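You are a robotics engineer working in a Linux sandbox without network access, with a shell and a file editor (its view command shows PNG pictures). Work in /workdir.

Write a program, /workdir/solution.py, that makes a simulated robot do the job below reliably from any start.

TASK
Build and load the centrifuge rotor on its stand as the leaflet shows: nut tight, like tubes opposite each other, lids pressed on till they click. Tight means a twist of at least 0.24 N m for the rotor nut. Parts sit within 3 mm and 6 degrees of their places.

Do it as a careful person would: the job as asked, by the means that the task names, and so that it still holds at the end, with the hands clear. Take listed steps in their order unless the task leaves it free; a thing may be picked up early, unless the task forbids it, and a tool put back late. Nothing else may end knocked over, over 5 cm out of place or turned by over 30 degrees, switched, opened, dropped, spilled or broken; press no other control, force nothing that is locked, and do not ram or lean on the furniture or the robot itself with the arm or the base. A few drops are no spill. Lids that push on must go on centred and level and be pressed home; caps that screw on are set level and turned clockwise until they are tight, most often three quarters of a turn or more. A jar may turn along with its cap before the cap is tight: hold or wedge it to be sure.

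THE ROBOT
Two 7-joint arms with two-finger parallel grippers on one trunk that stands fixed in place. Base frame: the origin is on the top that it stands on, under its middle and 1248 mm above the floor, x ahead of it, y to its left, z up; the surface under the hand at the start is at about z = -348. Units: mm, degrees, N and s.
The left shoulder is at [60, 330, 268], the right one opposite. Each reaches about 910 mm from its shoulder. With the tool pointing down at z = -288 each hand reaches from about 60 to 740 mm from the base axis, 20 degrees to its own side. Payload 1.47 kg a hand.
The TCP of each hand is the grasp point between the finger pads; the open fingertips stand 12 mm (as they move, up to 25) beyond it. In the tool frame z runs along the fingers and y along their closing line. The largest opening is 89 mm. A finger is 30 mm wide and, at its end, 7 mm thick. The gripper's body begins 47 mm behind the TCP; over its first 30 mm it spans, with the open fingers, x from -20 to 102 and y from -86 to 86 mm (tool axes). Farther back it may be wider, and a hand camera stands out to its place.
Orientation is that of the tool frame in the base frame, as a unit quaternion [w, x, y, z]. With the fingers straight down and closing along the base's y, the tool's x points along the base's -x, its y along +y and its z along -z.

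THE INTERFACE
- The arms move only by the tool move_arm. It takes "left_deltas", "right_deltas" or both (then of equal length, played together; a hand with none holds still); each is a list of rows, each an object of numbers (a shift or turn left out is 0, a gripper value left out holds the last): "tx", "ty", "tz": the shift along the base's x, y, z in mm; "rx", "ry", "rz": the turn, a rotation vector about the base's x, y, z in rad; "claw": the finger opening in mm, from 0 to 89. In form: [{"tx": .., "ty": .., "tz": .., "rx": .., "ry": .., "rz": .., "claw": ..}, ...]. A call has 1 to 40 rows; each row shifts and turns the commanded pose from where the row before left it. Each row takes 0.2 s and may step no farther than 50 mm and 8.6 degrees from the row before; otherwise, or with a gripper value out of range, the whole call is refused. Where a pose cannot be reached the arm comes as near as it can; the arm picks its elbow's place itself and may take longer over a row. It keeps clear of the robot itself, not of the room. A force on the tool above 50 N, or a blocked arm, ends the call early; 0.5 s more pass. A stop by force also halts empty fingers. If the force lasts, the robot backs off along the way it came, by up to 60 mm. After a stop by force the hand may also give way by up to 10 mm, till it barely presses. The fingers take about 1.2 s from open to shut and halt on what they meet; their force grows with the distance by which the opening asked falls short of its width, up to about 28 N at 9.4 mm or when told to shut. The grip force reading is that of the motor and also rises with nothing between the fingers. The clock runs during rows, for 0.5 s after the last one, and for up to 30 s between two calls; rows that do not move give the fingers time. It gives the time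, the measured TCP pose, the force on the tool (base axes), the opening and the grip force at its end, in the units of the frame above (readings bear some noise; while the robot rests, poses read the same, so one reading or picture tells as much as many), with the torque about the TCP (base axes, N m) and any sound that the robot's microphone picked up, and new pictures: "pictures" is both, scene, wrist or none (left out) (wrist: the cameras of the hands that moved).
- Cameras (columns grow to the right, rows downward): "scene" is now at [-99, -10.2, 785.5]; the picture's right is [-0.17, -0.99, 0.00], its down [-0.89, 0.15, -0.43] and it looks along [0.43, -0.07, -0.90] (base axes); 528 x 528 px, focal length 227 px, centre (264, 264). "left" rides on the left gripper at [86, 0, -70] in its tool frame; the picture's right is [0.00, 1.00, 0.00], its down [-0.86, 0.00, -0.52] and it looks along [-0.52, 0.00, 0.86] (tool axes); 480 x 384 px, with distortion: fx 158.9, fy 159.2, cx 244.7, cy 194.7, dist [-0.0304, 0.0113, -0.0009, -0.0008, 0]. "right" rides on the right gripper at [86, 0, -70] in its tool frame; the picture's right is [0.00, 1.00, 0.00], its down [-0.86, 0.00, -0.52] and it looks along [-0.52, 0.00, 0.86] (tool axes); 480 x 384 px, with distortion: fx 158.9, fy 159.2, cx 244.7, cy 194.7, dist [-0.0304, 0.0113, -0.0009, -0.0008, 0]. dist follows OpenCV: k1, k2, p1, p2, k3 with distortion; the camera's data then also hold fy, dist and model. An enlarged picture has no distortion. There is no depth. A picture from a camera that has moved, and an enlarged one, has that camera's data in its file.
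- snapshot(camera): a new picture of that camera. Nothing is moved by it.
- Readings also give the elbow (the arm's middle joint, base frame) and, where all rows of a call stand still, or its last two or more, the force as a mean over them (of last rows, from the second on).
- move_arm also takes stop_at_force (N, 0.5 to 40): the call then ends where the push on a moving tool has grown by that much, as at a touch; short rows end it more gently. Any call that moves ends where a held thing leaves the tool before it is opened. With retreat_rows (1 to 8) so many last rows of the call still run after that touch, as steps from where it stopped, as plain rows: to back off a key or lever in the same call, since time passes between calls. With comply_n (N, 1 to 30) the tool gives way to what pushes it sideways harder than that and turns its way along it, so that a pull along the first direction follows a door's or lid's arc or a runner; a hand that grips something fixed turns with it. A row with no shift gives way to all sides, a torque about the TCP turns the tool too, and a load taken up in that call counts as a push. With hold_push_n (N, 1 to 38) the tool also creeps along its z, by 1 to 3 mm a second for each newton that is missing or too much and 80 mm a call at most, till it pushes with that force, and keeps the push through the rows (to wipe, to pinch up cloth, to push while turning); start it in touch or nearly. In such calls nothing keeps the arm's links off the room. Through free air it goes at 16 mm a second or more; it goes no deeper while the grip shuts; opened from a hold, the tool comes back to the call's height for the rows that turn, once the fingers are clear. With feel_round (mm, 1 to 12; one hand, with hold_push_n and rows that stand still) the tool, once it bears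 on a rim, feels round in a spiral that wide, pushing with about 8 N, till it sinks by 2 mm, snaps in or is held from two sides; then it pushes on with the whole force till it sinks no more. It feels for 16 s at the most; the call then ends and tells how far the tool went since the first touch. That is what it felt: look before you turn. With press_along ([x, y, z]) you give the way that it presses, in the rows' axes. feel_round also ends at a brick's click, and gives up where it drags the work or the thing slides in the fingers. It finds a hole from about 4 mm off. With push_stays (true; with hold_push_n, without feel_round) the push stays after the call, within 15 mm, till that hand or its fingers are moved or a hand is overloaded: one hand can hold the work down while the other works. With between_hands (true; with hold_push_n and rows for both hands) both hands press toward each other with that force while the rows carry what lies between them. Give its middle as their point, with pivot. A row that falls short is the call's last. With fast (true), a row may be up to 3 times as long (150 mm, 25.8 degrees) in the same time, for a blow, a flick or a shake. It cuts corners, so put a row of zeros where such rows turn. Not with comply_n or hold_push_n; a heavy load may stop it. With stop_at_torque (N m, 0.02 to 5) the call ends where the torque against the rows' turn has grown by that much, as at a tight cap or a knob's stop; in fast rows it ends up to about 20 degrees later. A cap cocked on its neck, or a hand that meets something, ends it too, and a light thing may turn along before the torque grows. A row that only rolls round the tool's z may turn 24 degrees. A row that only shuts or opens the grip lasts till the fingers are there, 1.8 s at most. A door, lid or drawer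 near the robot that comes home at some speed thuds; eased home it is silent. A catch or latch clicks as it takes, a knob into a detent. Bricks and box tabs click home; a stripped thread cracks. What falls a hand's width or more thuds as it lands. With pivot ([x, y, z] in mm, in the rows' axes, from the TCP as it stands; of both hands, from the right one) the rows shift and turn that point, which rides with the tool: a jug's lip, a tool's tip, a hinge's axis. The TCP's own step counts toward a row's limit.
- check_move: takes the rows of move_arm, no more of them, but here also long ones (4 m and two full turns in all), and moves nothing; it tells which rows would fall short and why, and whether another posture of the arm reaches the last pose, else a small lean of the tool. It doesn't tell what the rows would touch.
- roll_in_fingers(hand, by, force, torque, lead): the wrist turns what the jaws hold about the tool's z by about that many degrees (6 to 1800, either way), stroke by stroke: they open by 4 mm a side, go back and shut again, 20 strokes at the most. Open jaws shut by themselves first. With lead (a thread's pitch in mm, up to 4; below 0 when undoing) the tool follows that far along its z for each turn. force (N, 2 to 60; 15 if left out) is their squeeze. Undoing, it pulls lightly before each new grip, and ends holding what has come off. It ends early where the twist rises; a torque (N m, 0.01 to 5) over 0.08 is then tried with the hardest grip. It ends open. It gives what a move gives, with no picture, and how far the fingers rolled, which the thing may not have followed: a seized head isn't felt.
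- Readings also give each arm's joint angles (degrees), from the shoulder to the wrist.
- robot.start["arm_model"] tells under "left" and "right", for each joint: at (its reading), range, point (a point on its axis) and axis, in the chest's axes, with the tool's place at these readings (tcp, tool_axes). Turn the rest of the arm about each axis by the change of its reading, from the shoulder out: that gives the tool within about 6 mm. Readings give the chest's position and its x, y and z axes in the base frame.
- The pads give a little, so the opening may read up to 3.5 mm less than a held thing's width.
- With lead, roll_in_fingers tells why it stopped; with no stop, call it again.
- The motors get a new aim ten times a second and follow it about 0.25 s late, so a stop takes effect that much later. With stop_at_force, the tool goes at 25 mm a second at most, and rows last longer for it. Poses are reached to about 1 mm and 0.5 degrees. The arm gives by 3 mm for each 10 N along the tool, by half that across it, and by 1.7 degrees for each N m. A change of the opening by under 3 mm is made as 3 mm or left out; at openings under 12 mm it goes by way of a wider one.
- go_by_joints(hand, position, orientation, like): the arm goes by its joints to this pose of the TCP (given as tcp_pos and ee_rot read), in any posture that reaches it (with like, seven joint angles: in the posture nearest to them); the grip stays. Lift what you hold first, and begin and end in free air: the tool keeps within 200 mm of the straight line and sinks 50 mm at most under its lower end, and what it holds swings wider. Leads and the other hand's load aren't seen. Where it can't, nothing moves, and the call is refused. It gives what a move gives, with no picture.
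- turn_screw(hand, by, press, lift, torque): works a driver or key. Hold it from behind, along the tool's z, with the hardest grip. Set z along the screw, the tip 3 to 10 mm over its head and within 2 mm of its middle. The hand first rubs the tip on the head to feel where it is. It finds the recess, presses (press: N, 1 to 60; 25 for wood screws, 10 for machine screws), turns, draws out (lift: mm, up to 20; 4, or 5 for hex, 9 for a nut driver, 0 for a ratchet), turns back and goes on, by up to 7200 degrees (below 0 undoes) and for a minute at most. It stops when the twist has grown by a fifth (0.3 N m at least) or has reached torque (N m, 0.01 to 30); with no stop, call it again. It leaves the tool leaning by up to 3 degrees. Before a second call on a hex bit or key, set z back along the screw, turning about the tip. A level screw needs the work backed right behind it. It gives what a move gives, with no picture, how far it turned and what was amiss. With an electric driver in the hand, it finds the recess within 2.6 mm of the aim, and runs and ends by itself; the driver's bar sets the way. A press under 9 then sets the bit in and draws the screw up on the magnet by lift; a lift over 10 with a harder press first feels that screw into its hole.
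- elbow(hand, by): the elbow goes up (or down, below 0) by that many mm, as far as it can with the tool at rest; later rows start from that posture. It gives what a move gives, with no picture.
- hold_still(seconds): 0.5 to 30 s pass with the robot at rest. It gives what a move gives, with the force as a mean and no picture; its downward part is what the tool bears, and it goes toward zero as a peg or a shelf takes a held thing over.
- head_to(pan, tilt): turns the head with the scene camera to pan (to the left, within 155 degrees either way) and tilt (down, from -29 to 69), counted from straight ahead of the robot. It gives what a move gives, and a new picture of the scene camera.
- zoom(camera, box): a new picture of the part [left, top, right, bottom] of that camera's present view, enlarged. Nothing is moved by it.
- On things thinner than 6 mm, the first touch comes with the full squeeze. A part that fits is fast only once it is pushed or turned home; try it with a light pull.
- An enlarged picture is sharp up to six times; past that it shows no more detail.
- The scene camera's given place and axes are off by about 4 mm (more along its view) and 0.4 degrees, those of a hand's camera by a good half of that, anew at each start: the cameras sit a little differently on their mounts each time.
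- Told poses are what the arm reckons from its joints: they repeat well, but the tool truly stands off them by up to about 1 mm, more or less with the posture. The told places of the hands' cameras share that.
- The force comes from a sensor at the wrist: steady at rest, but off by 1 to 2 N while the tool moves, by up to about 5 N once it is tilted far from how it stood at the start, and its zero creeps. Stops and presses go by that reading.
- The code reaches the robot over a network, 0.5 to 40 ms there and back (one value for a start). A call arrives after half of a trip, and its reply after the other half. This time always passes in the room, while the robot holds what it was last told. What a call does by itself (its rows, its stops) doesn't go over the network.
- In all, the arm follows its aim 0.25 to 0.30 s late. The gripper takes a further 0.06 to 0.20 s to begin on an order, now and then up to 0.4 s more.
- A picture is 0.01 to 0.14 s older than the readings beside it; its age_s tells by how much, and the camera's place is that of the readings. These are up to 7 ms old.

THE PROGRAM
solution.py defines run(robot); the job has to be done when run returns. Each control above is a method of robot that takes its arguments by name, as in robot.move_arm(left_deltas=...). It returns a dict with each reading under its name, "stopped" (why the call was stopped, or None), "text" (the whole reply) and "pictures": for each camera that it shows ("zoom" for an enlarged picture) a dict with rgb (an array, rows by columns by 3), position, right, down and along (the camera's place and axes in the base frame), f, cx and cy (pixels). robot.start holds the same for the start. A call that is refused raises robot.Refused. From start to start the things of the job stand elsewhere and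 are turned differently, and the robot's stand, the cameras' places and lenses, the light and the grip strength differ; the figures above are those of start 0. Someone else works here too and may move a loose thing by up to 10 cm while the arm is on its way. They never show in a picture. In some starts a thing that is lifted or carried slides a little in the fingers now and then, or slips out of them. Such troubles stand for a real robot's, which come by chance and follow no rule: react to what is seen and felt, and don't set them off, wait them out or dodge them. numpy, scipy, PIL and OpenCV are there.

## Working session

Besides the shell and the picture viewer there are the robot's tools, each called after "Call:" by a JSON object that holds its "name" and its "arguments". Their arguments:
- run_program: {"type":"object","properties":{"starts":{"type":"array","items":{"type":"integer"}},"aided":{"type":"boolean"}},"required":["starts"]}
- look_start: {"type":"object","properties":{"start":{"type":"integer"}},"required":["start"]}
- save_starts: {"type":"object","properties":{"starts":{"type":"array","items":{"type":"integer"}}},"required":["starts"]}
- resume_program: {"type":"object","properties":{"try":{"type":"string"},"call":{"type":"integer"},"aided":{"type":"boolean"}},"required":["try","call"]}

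Start 0 reads:
time: 0.0
left_tcp_pos: [562.2, 339.1, 120.4]
left_ee_rot: [0.001, 0.001, 1.0, 0.0]
left_ft_force: [0.0, 0.0, 0.0]
left_torque: [0.0, 0.0, 0.0]
left_width: 88.7
left_finger_force: 0.1
left_joint angles: [-52.4, 22.9, 55.0, 117.7, -24.2, 51.2, -164.0]
left_elbow: [181.0, 416.1, 526.1]
right_tcp_pos: [559.4, -191.5, 120.0]
right_ee_rot: [0.001, 0.0, 1.0, 0.0]
right_ft_force: [0.0, 0.0, 0.0]
right_torque: [0.0, 0.0, 0.0]
right_width: 88.7
right_finger_force: 0.1
right_joint angles: [-44.4, 37.8, 69.1, 112.2, -41.5, 59.9, -136.3]
right_elbow: [232.9, -430.9, 488.1]
chest position: [-0.1, 0.0, 268.0]
chest axes: [[1.0, -0.0002, 0.0], [0.0002, 1.0, 0.0], [0.0, 0.0, 1.0]]
head pan, tilt: [-9.6, 64.5]
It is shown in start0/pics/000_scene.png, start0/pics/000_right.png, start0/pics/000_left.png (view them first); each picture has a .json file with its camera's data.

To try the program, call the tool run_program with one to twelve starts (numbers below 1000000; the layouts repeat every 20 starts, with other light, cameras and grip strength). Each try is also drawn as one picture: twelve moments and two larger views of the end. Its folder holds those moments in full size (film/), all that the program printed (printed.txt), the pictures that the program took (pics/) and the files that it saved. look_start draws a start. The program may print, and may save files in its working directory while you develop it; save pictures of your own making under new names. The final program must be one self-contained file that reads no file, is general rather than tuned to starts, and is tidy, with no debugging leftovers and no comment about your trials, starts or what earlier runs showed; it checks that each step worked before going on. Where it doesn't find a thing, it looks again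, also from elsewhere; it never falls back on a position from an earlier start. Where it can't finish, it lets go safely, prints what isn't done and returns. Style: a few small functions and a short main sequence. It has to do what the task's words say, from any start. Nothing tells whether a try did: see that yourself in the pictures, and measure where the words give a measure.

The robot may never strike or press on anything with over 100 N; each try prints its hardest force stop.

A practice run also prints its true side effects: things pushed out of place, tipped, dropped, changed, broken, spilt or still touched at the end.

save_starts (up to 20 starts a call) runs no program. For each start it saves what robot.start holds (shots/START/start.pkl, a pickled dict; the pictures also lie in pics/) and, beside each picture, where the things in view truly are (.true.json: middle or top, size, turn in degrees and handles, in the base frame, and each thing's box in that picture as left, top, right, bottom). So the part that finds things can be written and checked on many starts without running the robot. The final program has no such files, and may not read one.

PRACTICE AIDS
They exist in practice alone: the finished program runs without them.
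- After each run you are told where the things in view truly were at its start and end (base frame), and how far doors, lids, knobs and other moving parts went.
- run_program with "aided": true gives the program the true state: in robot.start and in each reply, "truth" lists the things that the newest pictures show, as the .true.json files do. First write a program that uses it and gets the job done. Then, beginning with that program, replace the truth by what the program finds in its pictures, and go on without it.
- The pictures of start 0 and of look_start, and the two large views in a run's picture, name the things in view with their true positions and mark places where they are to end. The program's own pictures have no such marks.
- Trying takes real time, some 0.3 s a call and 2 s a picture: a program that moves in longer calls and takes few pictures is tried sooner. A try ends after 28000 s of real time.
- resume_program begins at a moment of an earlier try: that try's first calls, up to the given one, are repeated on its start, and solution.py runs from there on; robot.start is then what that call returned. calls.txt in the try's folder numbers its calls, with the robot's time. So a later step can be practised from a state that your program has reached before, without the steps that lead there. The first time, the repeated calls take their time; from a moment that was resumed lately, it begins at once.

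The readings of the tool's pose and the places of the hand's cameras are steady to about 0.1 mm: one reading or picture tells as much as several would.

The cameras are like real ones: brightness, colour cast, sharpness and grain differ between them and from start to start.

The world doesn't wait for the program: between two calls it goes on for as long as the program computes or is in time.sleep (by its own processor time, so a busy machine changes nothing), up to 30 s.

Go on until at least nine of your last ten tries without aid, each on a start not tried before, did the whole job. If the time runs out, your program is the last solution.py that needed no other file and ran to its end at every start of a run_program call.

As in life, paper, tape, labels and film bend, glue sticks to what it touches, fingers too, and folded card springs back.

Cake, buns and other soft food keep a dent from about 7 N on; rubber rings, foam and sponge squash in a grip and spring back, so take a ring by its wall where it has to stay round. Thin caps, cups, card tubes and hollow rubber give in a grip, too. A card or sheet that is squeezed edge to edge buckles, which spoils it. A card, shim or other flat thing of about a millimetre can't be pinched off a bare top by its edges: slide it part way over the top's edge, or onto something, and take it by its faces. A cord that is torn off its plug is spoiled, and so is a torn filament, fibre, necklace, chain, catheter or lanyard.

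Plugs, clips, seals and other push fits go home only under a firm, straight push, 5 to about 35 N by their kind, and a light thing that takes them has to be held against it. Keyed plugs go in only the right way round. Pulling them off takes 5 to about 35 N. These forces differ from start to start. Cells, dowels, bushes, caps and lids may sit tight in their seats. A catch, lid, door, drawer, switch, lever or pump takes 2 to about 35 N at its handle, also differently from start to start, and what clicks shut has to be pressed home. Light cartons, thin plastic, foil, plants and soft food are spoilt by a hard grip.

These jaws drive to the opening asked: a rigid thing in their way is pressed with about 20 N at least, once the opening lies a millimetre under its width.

```bash
cd /workdir; ls -laR . | head -50; cat start0/pics/*.json; nproc; free -g; python3 -c "import cv2, scipy, numpy; print(cv2.__version__, scipy.__version__, numpy.__version__)"
```

```text
.:
total 16
drwxr-xr-x  4 agent agent 4096 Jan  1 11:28 .
drwxr-xr-x 22 root  root  4096 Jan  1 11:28 ..
drwxr-xr-x  2 agent agent 4096 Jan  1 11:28 pics
drwxr-xr-x  3 agent agent 4096 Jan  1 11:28 start0

./pics:
total 8
drwxr-xr-x 2 agent agent 4096 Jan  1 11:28 .
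drwxr-xr-x 4 agent agent 4096 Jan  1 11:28 ..

./start0:
total 12
drwxr-xr-x 3 agent agent 4096 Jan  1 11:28 .
drwxr-xr-x 4 agent agent 4096 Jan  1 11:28 ..
drwxr-xr-x 2 agent agent 4096 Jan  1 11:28 pics

./start0/pics:
total 856
drwxr-xr-x 2 agent agent   4096 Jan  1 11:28 .
drwxr-xr-x 3 agent agent   4096 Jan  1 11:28 ..
-rw-r--r-- 1 agent agent    274 Jan  1  1970 000_left.json
-rw-r--r-- 1 agent agent 259238 Jan  1  1970 000_left.png
-rw-r--r-- 1 agent agent    272 Jan  1  1970 000_right.json
-rw-r--r-- 1 agent agent 238689 Jan  1  1970 000_right.png
-rw-r--r-- 1 agent agent    195 Jan  1  1970 000_scene.json
-rw-r--r-- 1 agent agent 348482 Jan  1  1970 000_scene.png
{"position": [476.3, 339.2, 190.7], "right": [0.0018, 1.0, -0.0006], "down": [0.8567, -0.0012, 0.5159], "along": [0.5159, -0.0014, -0.8567], "f": 158.9, "cx": 244.7, "cy": 194.7, "fy": 159.2, "dist": [-0.0304, 0.0113, -0.0009, -0.0008, 0], "model": "radial", "age_s": 0.045}{"position": [472.3, -190.6, 190.0], "right": [0.0007, 1.0, -0.0014], "down": [0.857, 0.0002, 0.5153], "along": [0.5153, -0.0015, -0.857], "f": 158.9, "cx": 244.7, "cy": 194.7, "fy": 159.2, "dist": [-0.0304, 0.0113, -0.0009, -0.0008, 0], "model": "radial", "age_s": 0.046}{"position": [-99.0, -10.2, 785.5], "right": [-0.1665, -0.986, 0.0], "down": [-0.8897, 0.1502, -0.4312], "along": [0.4252, -0.0718, -0.9023], "f": 226.9, "cx": 264.0, "cy": 264.0, "age_s": 0.033}2
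               total        used        free      shared  buff/cache   available
Mem:               3           0           3           0           0           3
Swap:              0           0           0
4.12.0 1.16.1 2.3.5
```

View /workdir/start0/pics/000_scene.png

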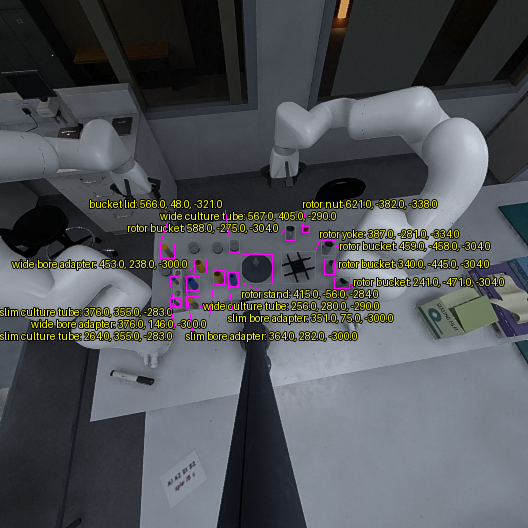

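View /workdir/start0/pics/000_right.png

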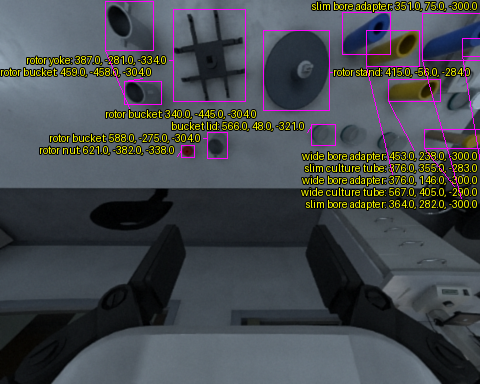

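View /workdir/start0/pics/000_left.png

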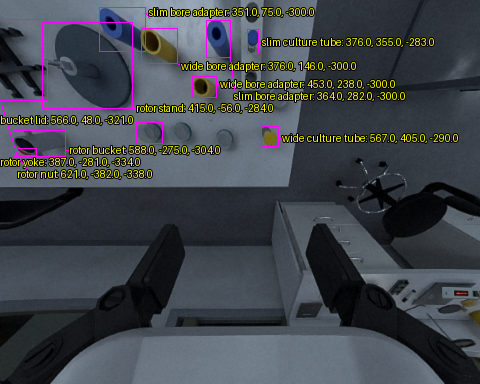

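Call:
{"name": "save_starts", "arguments": {"starts": [0,1,2,3,4,5,6,7,8,9]}}

```text
shots/0: start.pkl, pics/000_scene.true.json, pics/000_right.true.json, pics/000_left.true.json
shots/1: start.pkl, pics/000_scene.true.json, pics/000_right.true.json, pics/000_left.true.json
shots/2: start.pkl, pics/000_scene.true.json, pics/000_right.true.json, pics/000_left.true.json
shots/3: start.pkl, pics/000_scene.true.json, pics/000_right.true.json, pics/000_left.true.json
shots/4: start.pkl, pics/000_scene.true.json, pics/000_right.true.json, pics/000_left.true.json
shots/5: start.pkl, pics/000_scene.true.json, pics/000_right.true.json, pics/000_left.true.json
shots/6: start.pkl, pics/000_scene.true.json, pics/000_right.true.json, pics/000_left.true.json
shots/7: start.pkl, pics/000_scene.true.json, pics/000_right.true.json, pics/000_left.true.json
shots/8: start.pkl, pics/000_scene.true.json, pics/000_right.true.json, pics/000_left.true.json
shots/9: start.pkl, pics/000_scene.true.json, pics/000_right.true.json, pics/000_left.true.json
```

Call:
{"name": "look_start", "arguments": {"start": 1}}

```text
time: 0.0
left_tcp_pos: [461.0, 39.1, 270.5]
left_ee_rot: [0.0, 0.0, 1.0, 0.0]
left_ft_force: [0.0, 0.0, 0.0]
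left_torque: [0.0, 0.0, 0.0]
left_width: 88.8
left_finger_force: 0.1
left_joint angles: [28.0, 3.6, 8.2, 105.7, -0.5, 70.8, -143.6]
left_elbow: [117.7, 290.2, 557.1]
right_tcp_pos: [422.8, -407.4, 251.7]
right_ee_rot: [0.0, 0.0, 1.0, 0.0]
right_ft_force: [0.0, 0.0, 0.0]
right_torque: [0.0, 0.0, 0.0]
right_width: 88.8
right_finger_force: 0.1
right_joint angles: [-59.7, -27.4, 41.1, 132.3, 18.8, 70.0, 151.4]
right_elbow: [40.0, -225.8, 545.9]
chest position: [-0.0, -0.2, 268.2]
chest axes: [[1.0, 0.0, 0.0], [0.0, 1.0, 0.0], [0.0, 0.0, 1.0]]
head pan, tilt: [1.6, 63.8]
pictures: runs/002_start1/pics/000_scene.png, runs/002_start1/pics/000_right.png, runs/002_start1/pics/000_left.png
```

```bash
cd /workdir; cat shots/0/pics/000_scene.true.json; echo; python3 -c "
import pickle
d=pickle.load(open('shots/0/start.pkl','rb'))
for k,v in d.items():
    if k!='pictures': print(k, repr(v))
print({k:{a:(b if a!='rgb' else b.shape) for a,b in v.items()} for k,v in d['pictures'].items()})
"
```

```text
{"time_s": 0.0, "things": [{"name": "rotor stand", "centre": [415.0, -56.0, -284.0], "size": [170.0, 170.0, 128.0], "yaw": 84.0, "tilt": 0, "foot_top_z": [-348.0, -220.0], "box": [241, 254, 272, 283]}, {"name": "rotor yoke", "centre": [387.0, -281.0, -334.0], "size": [174.0, 174.0, 28.0], "yaw": 97.0, "tilt": 0, "foot_top_z": [-348.0, -320.0], "box": [281, 251, 315, 283]}, {"name": "rotor bucket", "centre": [459.0, -458.0, -304.0], "size": [48.0, 72.0, 88.0], "yaw": -177.0, "tilt": 0, "foot_top_z": [-348.0, -260.0], "box": [321, 240, 335, 255]}, {"name": "wide bore adapter", "centre": [453.0, 238.0, -300.0], "size": [40.0, 40.0, 96.0], "yaw": -165.0, "tilt": 0, "foot_top_z": [-348.0, -252.0], "box": [194, 259, 206, 273]}, {"name": "wide culture tube", "centre": [256.0, 280.0, -290.0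], "size": [34.0, 34.0, 115.0], "yaw": -38.0, "tilt": 0, "foot_top_z": [-348.0, -233.0], "box": [186, 296, 199, 309]}, {"name": "rotor bucket", "centre": [340.0, -445.0, -304.0], "size": [48.0, 72.0, 88.0], "yaw": 60.0, "tilt": 0, "foot_top_z": [-348.0, -260.0], "box": [324, 259, 334, 274]}, {"name": "slim bore adapter", "centre": [351.0, 75.0, -300.0], "size": [40.0, 40.0, 96.0], "yaw": 170.0, "tilt": 0, "foot_top_z": [-348.0, -252.0], "box": [228, 272, 238, 286]}, {"name": "slim culture tube", "centre": [376.0, 355.0, -283.0], "size": [22.0, 22.0, 119.0], "yaw": 90.0, "tilt": 0, "foot_top_z": [-343.0, -224.0], "box": [170, 276, 179, 285]}, {"name": "rotor bucket", "centre": [588.0, -275.0, -304.0], "size": [48.0, 72.0, 88.0], "yaw": 78.0, "tilt": 0, "foot_top_z": [-348.0, -260.0], "box": [285, 225, 295, 240]}, {"name": "wide bore adapter", "centre": [376.0, 146.0, -300.0], "size": [40.0, 40.0, 96.0], "yaw": -7.0, "tilt": 0, "foot_top_z": [-348.0, -252.0], "box": [213, 270, 224, 284]}, {"name": "wide culture tube", "centre": [567.0, 405.0, -290.0], "size": [34.0, 34.0, 115.0], "yaw": 161.0, "tilt": 0, "foot_top_z": [-348.0, -233.0], "box": [160, 243, 174, 258]}, {"name": "rotor bucket", "centre": [241.0, -471.0, -304.0], "size": [48.0, 72.0, 88.0], "yaw": -164.0, "tilt": 0, "foot_top_z": [-348.0, -260.0], "box": [334, 277, 349, 288]}, {"name": "slim bore adapter", "centre": [364.0, 282.0, -300.0], "size": [40.0, 40.0, 96.0], "yaw": -20.0, "tilt": 0, "foot_top_z": [-348.0, -252.0], "box": [186, 276, 199, 290]}, {"name": "slim culture tube", "centre": [264.0, 355.0, -283.0], "size": [22.0, 22.0, 119.0], "yaw": 90.0, "tilt": 0, "foot_top_z": [-343.0, -224.0], "box": [170, 298, 180, 306]}, {"name": "rotor nut", "centre": [621.0, -382.0, -338.0], "size": [34.0, 34.0, 20.0],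 "yaw": -141.0, "tilt": 0, "foot_top_z": [-348.0, -328.0], "box": [302, 226, 309, 232]}, {"name": "bucket lid", "centre": [566.0, 48.0, -321.0], "size": [54.0, 54.0, 53.0], "yaw": -149.0, "tilt": 0, "foot_top_z": [-348.0, -295.0], "box": [229, 239, 239, 252]}]}
stopped None
text 'time: 0.0\nleft_tcp_pos: [562.2, 339.1, 120.4]\nleft_ee_rot: [0.001, 0.001, 1.0, 0.0]\nleft_ft_force: [0.0, 0.0, 0.0]\nleft_torque: [0.0, 0.0, 0.0]\nleft_width: 88.7\nleft_finger_force: 0.1\nleft_joint angles: [-52.4, 22.9, 55.0, 117.7, -24.2, 51.2, -164.0]\nleft_elbow: [181.0, 416.1, 526.1]\nright_tcp_pos: [559.4, -191.5, 120.0]\nright_ee_rot: [0.001, 0.0, 1.0, 0.0]\nright_ft_force: [0.0, 0.0, 0.0]\nright_torque: [0.0, 0.0, 0.0]\nright_width: 88.7\nright_finger_force: 0.1\nright_joint angles: [-44.4, 37.8, 69.1, 112.2, -41.5, 59.9, -136.3]\nright_elbow: [232.9, -430.9, 488.1]\nchest position: [-0.1, 0.0, 268.0]\nchest axes: [[1.0, -0.0002, 0.0], [0.0002, 1.0, 0.0], [0.0, 0.0, 1.0]]\nhead pan, tilt: [-9.6, 64.5]'
time 0.0
left_tcp_pos [562.2, 339.1, 120.4]
left_ee_rot [0.001, 0.001, 1.0, 0.0]
left_ft_force [0.0, 0.0, 0.0]
left_torque [0.0, 0.0, 0.0]
left_width 88.7
left_finger_force 0.1
left_joint angles [-52.4, 22.9, 55.0, 117.7, -24.2, 51.2, -164.0]
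left_elbow [181.0, 416.1, 526.1]
right_tcp_pos [559.4, -191.5, 120.0]
right_ee_rot [0.001, 0.0, 1.0, 0.0]
right_ft_force [0.0, 0.0, 0.0]
right_torque [0.0, 0.0, 0.0]
right_width 88.7
right_finger_force 0.1
right_joint angles [-44.4, 37.8, 69.1, 112.2, -41.5, 59.9, -136.3]
right_elbow [232.9, -430.9, 488.1]
chest position [-0.1, 0.0, 268.0]
chest axes [[1.0, -0.0002, 0.0], [0.0002, 1.0, 0.0], [0.0, 0.0, 1.0]]
head pan, tilt [-9.6, 64.5]
arm_model {'left': {'at': [-52.35, 22.91, 55.01, 117.67, -24.19, 51.21, -163.99], 'range': [[-175.0, 175.0], [-116.0, 118.0], [-175.0, 175.0], [-3.0, 181.0], [-175.0, 175.0], [-95.0, 178.0], [-175.0, 175.0]], 'point': [[60.0, 330.0, 0.0], [60.0, 330.0, 0.0], [129.7, 420.3, 269.9], [180.7, 416.0, 258.2], [488.8, 360.3, 99.2], [488.8, 360.3, 99.2], [561.9, 339.3, 2.3]], 'axis': [[0.0, 0.0, -1.0], [-0.7918, 0.6108, 0.0], [-0.2378, -0.3083, -0.9211], [0.0068, 0.9477, -0.3189], [-0.7498, 0.2158, 0.6254], [0.2773, 0.9608, 0.0009], [-0.0015, -0.0005, 1.0]], 'slides': [False, False, False, False, False, False, False], 'tcp': [562.1, 339.3, -147.5], 'tool_axes': [[-1.0, 0.0015, -0.0015], [0.0015, 1.0, 0.0005], [0.0015, 0.0005, -1.0]]}, 'right': {'at': [-44.42, 37.8, 69.11, 112.18, -41.48, 59.93, -136.32], 'range': [[-175.0, 175.0], [-116.0, 118.0], [-175.0, 175.0], [-3.0, 181.0], [-175.0, 175.0], [-95.0, 178.0], [-175.0, 175.0]], 'point': [[60.0, -330.0, 0.0], [60.0, -330.0, 0.0], [188.3, -455.7, 231.6], [233.1, -431.0, 220.1], [504.2, -243.5, 98.9], [504.2, -243.5, 98.9], [559.3, -191.1, 1.9]], 'axis': [[0.0, 0.0, 1.0], [0.6999, 0.7142, 0.0], [0.4377, -0.4289, 0.7902], [-0.2777, 0.7714, 0.5726], [0.6266, 0.5972, -0.5007], [-0.6903, 0.7235, -0.001], [0.001, -0.0005, -1.0]], 'slides': [False, False, False, False, False, False, False], 'tcp': [559.4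, -191.1, -147.8], 'tool_axes': [[-1.0, 0.0004, -0.001], [0.0004, 1.0, -0.0005], [0.001, -0.0005, -1.0]]}}
{'scene': {'position': array([-99. , -10.2, 785.5]), 'right': array([-0.1665, -0.986 ,  0.    ]), 'down': array([-0.8897,  0.1502, -0.4312]), 'along': array([ 0.4252, -0.0718, -0.9023]), 'f': 226.9, 'cx': 264.0, 'cy': 264.0, 'age_s': 0.033, 'rgb': (528, 528, 3)}, 'right': {'position': array([ 472.3, -190.6,  190. ]), 'right': array([ 7.0e-04,  1.0e+00, -1.4e-03]), 'down': array([8.570e-01, 2.000e-04, 5.153e-01]), 'along': array([ 0.5153, -0.0015, -0.857 ]), 'f': 158.9, 'cx': 244.7, 'cy': 194.7, 'fy': 159.2, 'dist': array([-0.0304,  0.0113, -0.0009, -0.0008,  0.    ]), 'model': 'radial', 'age_s': 0.046, 'rgb': (384, 480, 3)}, 'left': {'position': array([476.3, 339.2, 190.7]), 'right': array([ 1.8e-03,  1.0e+00, -6.0e-04]), 'down': array([ 0.8567, -0.0012,  0.5159]), 'along': array([ 0.5159, -0.0014, -0.8567]), 'f': 158.9, 'cx': 244.7, 'cy': 194.7, 'fy': 159.2, 'dist': array([-0.0304,  0.0113, -0.0009, -0.0008,  0.    ]), 'model': 'radial', 'age_s': 0.045, 'rgb': (384, 480, 3)}}
```

View /workdir/runs/002_start1/pics/000_scene.png

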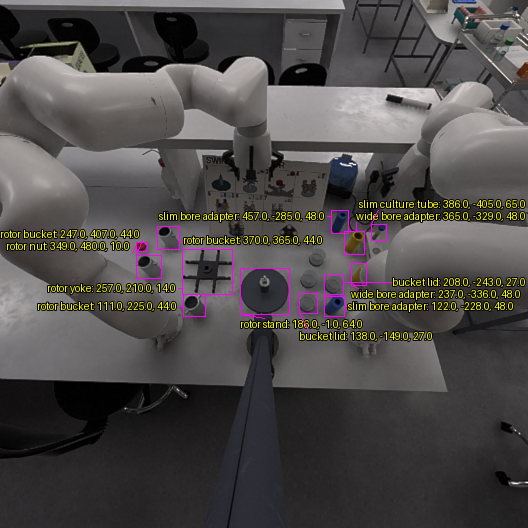

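```bash
cd /workdir; mkdir -p view; python3 -c "
import pickle, numpy as np, cv2, json
ims=[]
for s in range(10):
    d=pickle.load(open(f'shots/{s}/start.pkl','rb'))
    im=d['pictures']['scene']['rgb'].copy()
    cv2.putText(im,str(s),(10,30),0,1,(255,255,0),2)
    ims.append(im)
    print(s,d['left_tcp_pos'],d['right_tcp_pos'],d['left_ee_rot'],d['right_ee_rot'],d['head pan, tilt'],d['pictures']['scene']['position'],d['pictures']['scene']['f'],d['pictures']['left']['f'], d['chest position'])
    th={}
    for c in ['scene','left','right']:
        for t in json.load(open(f'shots/{s}/pics/000_{c}.true.json'))['things']:
            th[(t['name'],tuple(t['centre']))]=t
    for k in sorted(th): print('   ',k,th[k]['size'],th[k]['yaw'],th[k]['foot_top_z'], {a:b for a,b in th[k].items() if a not in ('name','centre','size','yaw','foot_top_z','box','tilt')})
cv2.imwrite('view/a.png',np.vstack([np.hstack(ims[0:3]),np.hstack(ims[3:6])])[:,:,::-1])
cv2.imwrite('view/b.png',np.vstack([np.hstack(ims[6:8]),np.hstack(ims[8:10])])[:,:,::-1])
"
```

```text
0 [562.2, 339.1, 120.4] [559.4, -191.5, 120.0] [0.001, 0.001, 1.0, 0.0] [0.001, 0.0, 1.0, 0.0] [-9.6, 64.5] [-99.  -10.2 785.5] 226.9 158.9 [-0.1, 0.0, 268.0]
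    ('bucket lid', (566.0, 48.0, -321.0)) [54.0, 54.0, 53.0] -149.0 [-348.0, -295.0] {}
    ('rotor bucket', (241.0, -471.0, -304.0)) [48.0, 72.0, 88.0] -164.0 [-348.0, -260.0] {}
    ('rotor bucket', (340.0, -445.0, -304.0)) [48.0, 72.0, 88.0] 60.0 [-348.0, -260.0] {}
    ('rotor bucket', (459.0, -458.0, -304.0)) [48.0, 72.0, 88.0] -177.0 [-348.0, -260.0] {}
    ('rotor bucket', (588.0, -275.0, -304.0)) [48.0, 72.0, 88.0] 78.0 [-348.0, -260.0] {}
    ('rotor nut', (621.0, -382.0, -338.0)) [34.0, 34.0, 20.0] -141.0 [-348.0, -328.0] {}
    ('rotor stand', (415.0, -56.0, -284.0)) [170.0, 170.0, 128.0] 84.0 [-348.0, -220.0] {}
    ('rotor yoke', (387.0, -281.0, -334.0)) [174.0, 174.0, 28.0] 97.0 [-348.0, -320.0] {}
    ('slim bore adapter', (351.0, 75.0, -300.0)) [40.0, 40.0, 96.0] 170.0 [-348.0, -252.0] {}
    ('slim bore adapter', (364.0, 282.0, -300.0)) [40.0, 40.0, 96.0] -20.0 [-348.0, -252.0] {}
    ('slim culture tube', (264.0, 355.0, -283.0)) [22.0, 22.0, 119.0] 90.0 [-343.0, -224.0] {}
    ('slim culture tube', (376.0, 355.0, -283.0)) [22.0, 22.0, 119.0] 90.0 [-343.0, -224.0] {}
    ('wide bore adapter', (376.0, 146.0, -300.0)) [40.0, 40.0, 96.0] -7.0 [-348.0, -252.0] {}
    ('wide bore adapter', (453.0, 238.0, -300.0)) [40.0, 40.0, 96.0] -165.0 [-348.0, -252.0] {}
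    ('wide culture tube', (256.0, 280.0, -290.0)) [34.0, 34.0, 115.0] -38.0 [-348.0, -233.0] {}
    ('wide culture tube', (567.0, 405.0, -290.0)) [34.0, 34.0, 115.0] 161.0 [-348.0, -233.0] {}
1 [461.0, 39.1, 270.5] [422.8, -407.4, 251.7] [0.0, 0.0, 1.0, 0.0] [0.0, 0.0, 1.0, 0.0] [1.6, 63.8] [-97.4   1.8 786.2] 232.2 158.9 [-0.0, -0.2, 268.2]
    ('bucket lid', (138.0, -149.0, 27.0)) [54.0, 54.0, 53.0] -75.0 [0.0, 53.0] {}
    ('bucket lid', (208.0, -243.0, 27.0)) [54.0, 54.0, 53.0] 111.0 [0.0, 53.0] {}
    ('rotor bucket', (111.0, 225.0, 44.0)) [48.0, 72.0, 88.0] -119.0 [0.0, 88.0] {}
    ('rotor bucket', (247.0, 407.0, 44.0)) [48.0, 72.0, 88.0] 5.0 [0.0, 88.0] {}
    ('rotor bucket', (370.0, 365.0, 44.0)) [48.0, 72.0, 88.0] 170.0 [0.0, 88.0] {}
    ('rotor nut', (349.0, 480.0, 10.0)) [34.0, 34.0, 20.0] -111.0 [0.0, 20.0] {}
    ('rotor stand', (186.0, -1.0, 64.0)) [170.0, 170.0, 128.0] -83.0 [0.0, 128.0] {}
    ('rotor yoke', (257.0, 210.0, 14.0)) [174.0, 174.0, 28.0] -90.0 [0.0, 28.0] {}
    ('slim bore adapter', (122.0, -228.0, 48.0)) [40.0, 40.0, 96.0] 61.0 [0.0, 96.0] {}
    ('slim bore adapter', (457.0, -285.0, 48.0)) [40.0, 40.0, 96.0] -53.0 [0.0, 96.0] {}
    ('slim culture tube', (274.0, -405.0, 65.0)) [22.0, 22.0, 119.0] -90.0 [5.0, 124.0] {}
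    ('slim culture tube', (386.0, -405.0, 65.0)) [22.0, 22.0, 119.0] -90.0 [5.0, 124.0] {}
    ('wide bore adapter', (237.0, -336.0, 48.0)) [40.0, 40.0, 96.0] -176.0 [0.0, 96.0] {}
    ('wide bore adapter', (365.0, -329.0, 48.0)) [40.0, 40.0, 96.0] 27.0 [0.0, 96.0] {}
    ('wide culture tube', (217.0, -488.0, 58.0)) [34.0, 34.0, 115.0] 121.0 [0.0, 115.0] {}
    ('wide culture tube', (297.0, -492.0, 58.0)) [34.0, 34.0, 115.0] 29.0 [0.0, 115.0] {}
2 [573.2, 292.6, 120.1] [576.2, -181.0, 119.8] [0.001, 0.0, 1.0, 0.0] [0.0, -0.002, 1.0, -0.002] [-3.1, 59.6] [-91.5  -3.7 789.4] 269.2 158.9 [-0.2, -0.0, 268.2]
    ('bucket lid', (354.0, 112.0, -321.0)) [54.0, 54.0, 53.0] 95.0 [-348.0, -295.0] {}
    ('bucket lid', (521.0, 81.0, -321.0)) [54.0, 54.0, 53.0] -34.0 [-348.0, -295.0] {}
    ('bucket lid', (585.0, 398.0, -321.0)) [54.0, 54.0, 53.0] 170.0 [-348.0, -295.0] {}
    ('bucket lid', (637.0, 166.0, -321.0)) [54.0, 54.0, 53.0] -40.0 [-348.0, -295.0] {}
    ('rotor bucket', (340.0, -499.0, -304.0)) [48.0, 72.0, 88.0] 87.0 [-348.0, -260.0] {}
    ('rotor bucket', (456.0, -498.0, -304.0)) [48.0, 72.0, 88.0] -67.0 [-348.0, -260.0] {}
    ('rotor bucket', (641.0, -429.0, -304.0)) [48.0, 72.0, 88.0] 61.0 [-348.0, -260.0] {}
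    ('rotor stand', (412.0, -74.0, -284.0)) [170.0, 170.0, 128.0] -1.0 [-348.0, -220.0] {}
    ('rotor yoke', (471.0, -303.0, -334.0)) [174.0, 174.0, 28.0] 99.0 [-348.0, -320.0] {}
    ('slim bore adapter', (364.0, 238.0, -300.0)) [40.0, 40.0, 96.0] 91.0 [-348.0, -252.0] {}
    ('slim bore adapter', (485.0, 171.0, -300.0)) [40.0, 40.0, 96.0] -66.0 [-348.0, -252.0] {}
    ('slim culture tube', (253.0, 356.0, -283.0)) [22.0, 22.0, 119.0] 84.0 [-343.0, -224.0] {}
    ('slim culture tube', (364.0, 344.0, -283.0)) [22.0, 22.0, 119.0] 84.0 [-343.0, -224.0] {}
    ('wide bore adapter', (281.0, 244.0, -300.0)) [40.0, 40.0, 96.0] 32.0 [-348.0, -252.0] {}
    ('wide bore adapter', (440.0, 75.0, -300.0)) [40.0, 40.0, 96.0] 160.0 [-348.0, -252.0] {}
    ('wide culture tube', (364.0, 432.0, -290.0)) [34.0, 34.0, 115.0] -96.0 [-348.0, -233.0] {}
3 [557.0, 318.0, 120.4] [555.2, -197.3, 120.2] [0.001, 0.0, 1.0, 0.0] [0.0, 0.0, 1.0, 0.0] [-2.5, 63.7] [-97.3  -2.8 786.3] 250.6 158.9 [-0.0, -0.1, 268.1]
    ('bucket lid', (386.0, 174.0, -321.0)) [54.0, 54.0, 53.0] -43.0 [-348.0, -295.0] {}
    ('bucket lid', (570.0, 86.0, -321.0)) [54.0, 54.0, 53.0] -93.0 [-348.0, -295.0] {}
    ('bucket lid', (585.0, 226.0, -321.0)) [54.0, 54.0, 53.0] -74.0 [-348.0, -295.0] {}
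    ('rotor bucket', (245.0, -410.0, -304.0)) [48.0, 72.0, 88.0] 80.0 [-348.0, -260.0] {}
    ('rotor bucket', (382.0, -408.0, -304.0)) [48.0, 72.0, 88.0] -178.0 [-348.0, -260.0] {}
    ('rotor bucket', (461.0, -549.0, -304.0)) [48.0, 72.0, 88.0] 111.0 [-348.0, -260.0] {}
    ('rotor nut', (632.0, -400.0, -338.0)) [34.0, 34.0, 20.0] -53.0 [-348.0, -328.0] {}
    ('rotor stand', (393.0, -50.0, -284.0)) [170.0, 170.0, 128.0] 90.0 [-348.0, -220.0] {}
    ('rotor yoke', (526.0, -256.0, -334.0)) [174.0, 174.0, 28.0] -12.0 [-348.0, -320.0] {}
    ('slim bore adapter', (574.0, 430.0, -300.0)) [40.0, 40.0, 96.0] 65.0 [-348.0, -252.0] {}
    ('slim culture tube', (264.0, 355.0, -283.0)) [22.0, 22.0, 119.0] 90.0 [-343.0, -224.0] {}
    ('slim culture tube', (376.0, 355.0, -283.0)) [22.0, 22.0, 119.0] 90.0 [-343.0, -224.0] {}
    ('wide bore adapter', (295.0, 199.0, -300.0)) [40.0, 40.0, 96.0] 71.0 [-348.0, -252.0] {}
    ('wide bore adapter', (590.0, 341.0, -300.0)) [40.0, 40.0, 96.0] 99.0 [-348.0, -252.0] {}
    ('wide culture tube', (290.0, 282.0, -290.0)) [34.0, 34.0, 115.0] 145.0 [-348.0, -233.0] {}
    ('wide culture tube', (405.0, 77.0, -290.0)) [34.0, 34.0, 115.0] 59.0 [-348.0, -233.0] {}
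4 [516.9, 379.8, 120.7] [623.2, -123.2, 119.9] [0.001, 0.0, 1.0, 0.001] [0.0, 0.0, 1.0, 0.0] [3.3, 66.3] [-100.6    3.5  783.5] 252.5 158.9 [-0.0, -0.1, 267.9]
    ('bucket lid', (301.0, 540.0, -321.0)) [54.0, 54.0, 53.0] 110.0 [-348.0, -295.0] {}
    ('bucket lid', (322.0, 212.0, -321.0)) [54.0, 54.0, 53.0] -53.0 [-348.0, -295.0] {}
    ('bucket lid', (562.0, -40.0, -321.0)) [54.0, 54.0, 53.0] 27.0 [-348.0, -295.0] {}
    ('rotor bucket', (334.0, -416.0, -304.0)) [48.0, 72.0, 88.0] -170.0 [-348.0, -260.0] {}
    ('rotor bucket', (558.0, -171.0, -304.0)) [48.0, 72.0, 88.0] -95.0 [-348.0, -260.0] {}
    ('rotor bucket', (569.0, -361.0, -304.0)) [48.0, 72.0, 88.0] 177.0 [-348.0, -260.0] {}
    ('rotor nut', (354.0, -289.0, -338.0)) [34.0, 34.0, 20.0] 130.0 [-348.0, -328.0] {}
    ('rotor stand', (381.0, 48.0, -284.0)) [170.0, 170.0, 128.0] 89.0 [-348.0, -220.0] {}
    ('rotor yoke', (388.0, -161.0, -334.0)) [174.0, 174.0, 28.0] 90.0 [-348.0, -320.0] {}
    ('slim bore adapter', (530.0, 435.0, -300.0)) [40.0, 40.0, 96.0] 8.0 [-348.0, -252.0] {}
    ('slim culture tube', (264.0, 439.0, -283.0)) [22.0, 22.0, 119.0] 96.0 [-343.0, -224.0] {}
    ('slim culture tube', (376.0, 452.0, -283.0)) [22.0, 22.0, 119.0] 96.0 [-343.0, -224.0] {}
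    ('wide bore adapter', (418.0, 542.0, -300.0)) [40.0, 40.0, 96.0] -20.0 [-348.0, -252.0] {}
    ('wide bore adapter', (436.0, 209.0, -300.0)) [40.0, 40.0, 96.0] -3.0 [-348.0, -252.0] {}
    ('wide culture tube', (329.0, 343.0, -290.0)) [34.0, 34.0, 115.0] 121.0 [-348.0, -233.0] {}
    ('wide culture tube', (532.0, 285.0, -290.0)) [34.0, 34.0, 115.0] 177.0 [-348.0, -233.0] {}
5 [522.0, 373.0, 120.1] [462.5, -1.6, 119.5] [0.002, -0.001, 1.0, 0.0] [0.0, 0.0, 1.0, 0.0] [2.1, 68.8] [-103.7    2.2  781. ] 242.0 158.9 [-0.0, -0.1, 268.0]
    ('bucket lid', (600.0, -79.0, -321.0)) [54.0, 54.0, 53.0] -86.0 [-348.0, -295.0] {}
    ('rotor bucket', (211.0, -230.0, -304.0)) [48.0, 72.0, 88.0] 3.0 [-348.0, -260.0] {}
    ('rotor bucket', (272.0, -445.0, -304.0)) [48.0, 72.0, 88.0] -18.0 [-348.0, -260.0] {}
    ('rotor bucket', (319.0, -329.0, -304.0)) [48.0, 72.0, 88.0] -95.0 [-348.0, -260.0] {}
    ('rotor bucket', (447.0, -427.0, -304.0)) [48.0, 72.0, 88.0] -41.0 [-348.0, -260.0] {}
    ('rotor nut', (529.0, -185.0, -338.0)) [34.0, 34.0, 20.0] -112.0 [-348.0, -328.0] {}
    ('rotor stand', (384.0, 34.0, -284.0)) [170.0, 170.0, 128.0] 90.0 [-348.0, -220.0] {}
    ('rotor yoke', (385.0, -160.0, -334.0)) [174.0, 174.0, 28.0] 86.0 [-348.0, -320.0] {}
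    ('slim bore adapter', (485.0, 365.0, -300.0)) [40.0, 40.0, 96.0] -5.0 [-348.0, -252.0] {}
    ('slim bore adapter', (585.0, 428.0, -300.0)) [40.0, 40.0, 96.0] 129.0 [-348.0, -252.0] {}
    ('slim culture tube', (264.0, 455.0, -283.0)) [22.0, 22.0, 119.0] 90.0 [-343.0, -224.0] {}
    ('slim culture tube', (376.0, 455.0, -283.0)) [22.0, 22.0, 119.0] 90.0 [-343.0, -224.0] {}
    ('wide bore adapter', (356.0, 237.0, -300.0)) [40.0, 40.0, 96.0] -84.0 [-348.0, -252.0] {}
    ('wide bore adapter', (485.0, 541.0, -300.0)) [40.0, 40.0, 96.0] 176.0 [-348.0, -252.0] {}
    ('wide culture tube', (294.0, 524.0, -290.0)) [34.0, 34.0, 115.0] -24.0 [-348.0, -233.0] {}
    ('wide culture tube', (566.0, 538.0, -290.0)) [34.0, 34.0, 115.0] -126.0 [-348.0, -233.0] {}
6 [558.3, 314.5, 119.7] [580.2, -172.5, 119.7] [0.0, 0.0, 1.0, 0.0] [0.0, 0.001, 1.0, 0.0] [6.1, 64.9] [-99.    6.5 785.1] 203.0 158.9 [0.1, -0.2, 268.0]
    ('bucket lid', (357.0, 249.0, -321.0)) [54.0, 54.0, 53.0] 103.0 [-348.0, -295.0] {}
    ('bucket lid', (460.0, 266.0, -321.0)) [54.0, 54.0, 53.0] 165.0 [-348.0, -295.0] {}
    ('bucket lid', (669.0, 177.0, -321.0)) [54.0, 54.0, 53.0] -14.0 [-348.0, -295.0] {}
    ('rotor bucket', (388.0, -384.0, -304.0)) [48.0, 72.0, 88.0] 163.0 [-348.0, -260.0] {}
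    ('rotor bucket', (521.0, -309.0, -304.0)) [48.0, 72.0, 88.0] 119.0 [-348.0, -260.0] {}
    ('rotor bucket', (607.0, -95.0, -304.0)) [48.0, 72.0, 88.0] 83.0 [-348.0, -260.0] {}
    ('rotor nut', (553.0, -410.0, -338.0)) [34.0, 34.0, 20.0] -136.0 [-348.0, -328.0] {}
    ('rotor stand', (514.0, 63.0, -284.0)) [170.0, 170.0, 128.0] 91.0 [-348.0, -220.0] {}
    ('rotor yoke', (382.0, -134.0, -334.0)) [174.0, 174.0, 28.0] 92.0 [-348.0, -320.0] {}
    ('slim bore adapter', (360.0, 162.0, -300.0)) [40.0, 40.0, 96.0] 48.0 [-348.0, -252.0] {}
    ('slim bore adapter', (633.0, 408.0, -300.0)) [40.0, 40.0, 96.0] -170.0 [-348.0, -252.0] {}
    ('slim culture tube', (376.0, 455.0, -283.0)) [22.0, 22.0, 119.0] 90.0 [-343.0, -224.0] {}
    ('wide bore adapter', (244.0, 382.0, -300.0)) [40.0, 40.0, 96.0] -71.0 [-348.0, -252.0] {}
    ('wide culture tube', (480.0, 358.0, -290.0)) [34.0, 34.0, 115.0] 138.0 [-348.0, -233.0] {}
    ('wide culture tube', (507.0, 465.0, -290.0)) [34.0, 34.0, 115.0] 127.0 [-348.0, -233.0] {}
7 [312.6, 235.0, 119.7] [528.5, -77.0, 120.3] [-0.001, 0.002, 1.0, 0.003] [0.0, 0.0, 1.0, 0.0] [-7.1, 64.7] [-98.9  -7.7 785.2] 220.7 158.9 [-0.1, -0.0, 268.1]
    ('bucket lid', (328.0, -90.0, -321.0)) [54.0, 54.0, 53.0] -62.0 [-348.0, -295.0] {}
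    ('rotor bucket', (269.0, -516.0, -304.0)) [48.0, 72.0, 88.0] -170.0 [-348.0, -260.0] {}
    ('rotor bucket', (369.0, -430.0, -304.0)) [48.0, 72.0, 88.0] 45.0 [-348.0, -260.0] {}
    ('rotor bucket', (547.0, -447.0, -304.0)) [48.0, 72.0, 88.0] -127.0 [-348.0, -260.0] {}
    ('rotor bucket', (634.0, -292.0, -304.0)) [48.0, 72.0, 88.0] 58.0 [-348.0, -260.0] {}
    ('rotor nut', (556.0, -307.0, -338.0)) [34.0, 34.0, 20.0] 10.0 [-348.0, -328.0] {}
    ('rotor stand', (486.0, -35.0, -284.0)) [170.0, 170.0, 128.0] -92.0 [-348.0, -220.0] {}
    ('rotor yoke', (392.0, -280.0, -334.0)) [174.0, 174.0, 28.0] 90.0 [-348.0, -320.0] {}
    ('slim bore adapter', (267.0, 298.0, -300.0)) [40.0, 40.0, 96.0] 54.0 [-348.0, -252.0] {}
    ('slim bore adapter', (533.0, 308.0, -300.0)) [40.0, 40.0, 96.0] -126.0 [-348.0, -252.0] {}
    ('slim culture tube', (258.0, 378.0, -283.0)) [22.0, 22.0, 119.0] 99.0 [-343.0, -224.0] {}
    ('slim culture tube', (369.0, 396.0, -283.0)) [22.0, 22.0, 119.0] 99.0 [-343.0, -224.0] {}
    ('wide bore adapter', (342.0, 199.0, -300.0)) [40.0, 40.0, 96.0] 0.0 [-348.0, -252.0] {}
    ('wide bore adapter', (354.0, 288.0, -300.0)) [40.0, 40.0, 96.0] -107.0 [-348.0, -252.0] {}
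    ('wide culture tube', (419.0, 446.0, -290.0)) [34.0, 34.0, 115.0] 50.0 [-348.0, -233.0] {}
    ('wide culture tube', (617.0, 118.0, -290.0)) [34.0, 34.0, 115.0] -121.0 [-348.0, -233.0] {}
8 [539.1, 346.6, 120.5] [537.3, -61.7, 120.3] [0.001, 0.001, 1.0, 0.0] [0.001, 0.0, 1.0, 0.0] [2.1, 63.3] [-96.7   2.4 786.7] 260.2 158.9 [-0.0, 0.1, 268.1]
    ('bucket lid', (421.0, 233.0, -321.0)) [54.0, 54.0, 53.0] -3.0 [-348.0, -295.0] {}
    ('bucket lid', (584.0, 413.0, -321.0)) [54.0, 54.0, 53.0] 92.0 [-348.0, -295.0] {}
    ('rotor bucket', (259.0, -444.0, -304.0)) [48.0, 72.0, 88.0] -125.0 [-348.0, -260.0] {}
    ('rotor bucket', (315.0, -330.0, -304.0)) [48.0, 72.0, 88.0] 171.0 [-348.0, -260.0] {}
    ('rotor bucket', (415.0, -327.0, -304.0)) [48.0, 72.0, 88.0] -27.0 [-348.0, -260.0] {}
    ('rotor bucket', (505.0, -293.0, -304.0)) [48.0, 72.0, 88.0] 88.0 [-348.0, -260.0] {}
    ('rotor stand', (467.0, 49.0, -284.0)) [170.0, 170.0, 128.0] -3.0 [-348.0, -220.0] {}
    ('rotor yoke', (392.0, -148.0, -334.0)) [174.0, 174.0, 28.0] 90.0 [-348.0, -320.0] {}
    ('slim bore adapter', (336.0, 217.0, -300.0)) [40.0, 40.0, 96.0] 166.0 [-348.0, -252.0] {}
    ('slim bore adapter', (515.0, 278.0, -300.0)) [40.0, 40.0, 96.0] 86.0 [-348.0, -252.0] {}
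    ('slim culture tube', (258.0, 466.0, -283.0)) [22.0, 22.0, 119.0] 89.0 [-343.0, -224.0] {}
    ('slim culture tube', (370.0, 464.0, -283.0)) [22.0, 22.0, 119.0] 89.0 [-343.0, -224.0] {}
    ('wide bore adapter', (356.0, 542.0, -300.0)) [40.0, 40.0, 96.0] -140.0 [-348.0, -252.0] {}
    ('wide bore adapter', (423.0, 378.0, -300.0)) [40.0, 40.0, 96.0] -179.0 [-348.0, -252.0] {}
    ('wide culture tube', (231.0, 335.0, -290.0)) [34.0, 34.0, 115.0] -99.0 [-348.0, -233.0] {}
    ('wide culture tube', (417.0, 320.0, -290.0)) [34.0, 34.0, 115.0] -99.0 [-348.0, -233.0] {}
9 [361.4, 288.1, 120.0] [524.5, -148.1, 120.1] [-0.001, 0.0, 1.0, 0.0] [0.0, 0.0, 1.0, 0.0] [-1.6, 61.1] [-94.   -1.9 789.2] 229.0 158.9 [0.1, -0.0, 268.0]
    ('bucket lid', (437.0, 95.0, -321.0)) [54.0, 54.0, 53.0] 93.0 [-348.0, -295.0] {}
    ('rotor bucket', (207.0, -312.0, -304.0)) [48.0, 72.0, 88.0] -75.0 [-348.0, -260.0] {}
    ('rotor bucket', (231.0, -428.0, -304.0)) [48.0, 72.0, 88.0] 140.0 [-348.0, -260.0] {}
    ('rotor bucket', (365.0, -409.0, -304.0)) [48.0, 72.0, 88.0] -161.0 [-348.0, -260.0] {}
    ('rotor bucket', (449.0, -361.0, -304.0)) [48.0, 72.0, 88.0] 21.0 [-348.0, -260.0] {}
    ('rotor nut', (306.0, -553.0, -338.0)) [34.0, 34.0, 20.0] 4.0 [-348.0, -328.0] {}
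    ('rotor stand', (392.0, -54.0, -284.0)) [170.0, 170.0, 128.0] 92.0 [-348.0, -220.0] {}
    ('rotor yoke', (635.0, -190.0, -334.0)) [174.0, 174.0, 28.0] -74.0 [-348.0, -320.0] {}
    ('slim bore adapter', (201.0, 253.0, -300.0)) [40.0, 40.0, 96.0] 137.0 [-348.0, -252.0] {}
    ('slim bore adapter', (225.0, 427.0, -300.0)) [40.0, 40.0, 96.0] -170.0 [-348.0, -252.0] {}
    ('slim culture tube', (257.0, 360.0, -283.0)) [22.0, 22.0, 119.0] 85.0 [-343.0, -224.0] {}
    ('slim culture tube', (368.0, 351.0, -283.0)) [22.0, 22.0, 119.0] 85.0 [-343.0, -224.0] {}
    ('wide bore adapter', (365.0, 118.0, -300.0)) [40.0, 40.0, 96.0] 97.0 [-348.0, -252.0] {}
    ('wide bore adapter', (434.0, 225.0, -300.0)) [40.0, 40.0, 96.0] -20.0 [-348.0, -252.0] {}
    ('wide culture tube', (312.0, 355.0, -285.0)) [34.0, 34.0, 115.0] 85.0 [-343.0, -228.0] {}
    ('wide culture tube', (394.0, 445.0, -290.0)) [34.0, 34.0, 115.0] 30.0 [-348.0, -233.0] {}
```

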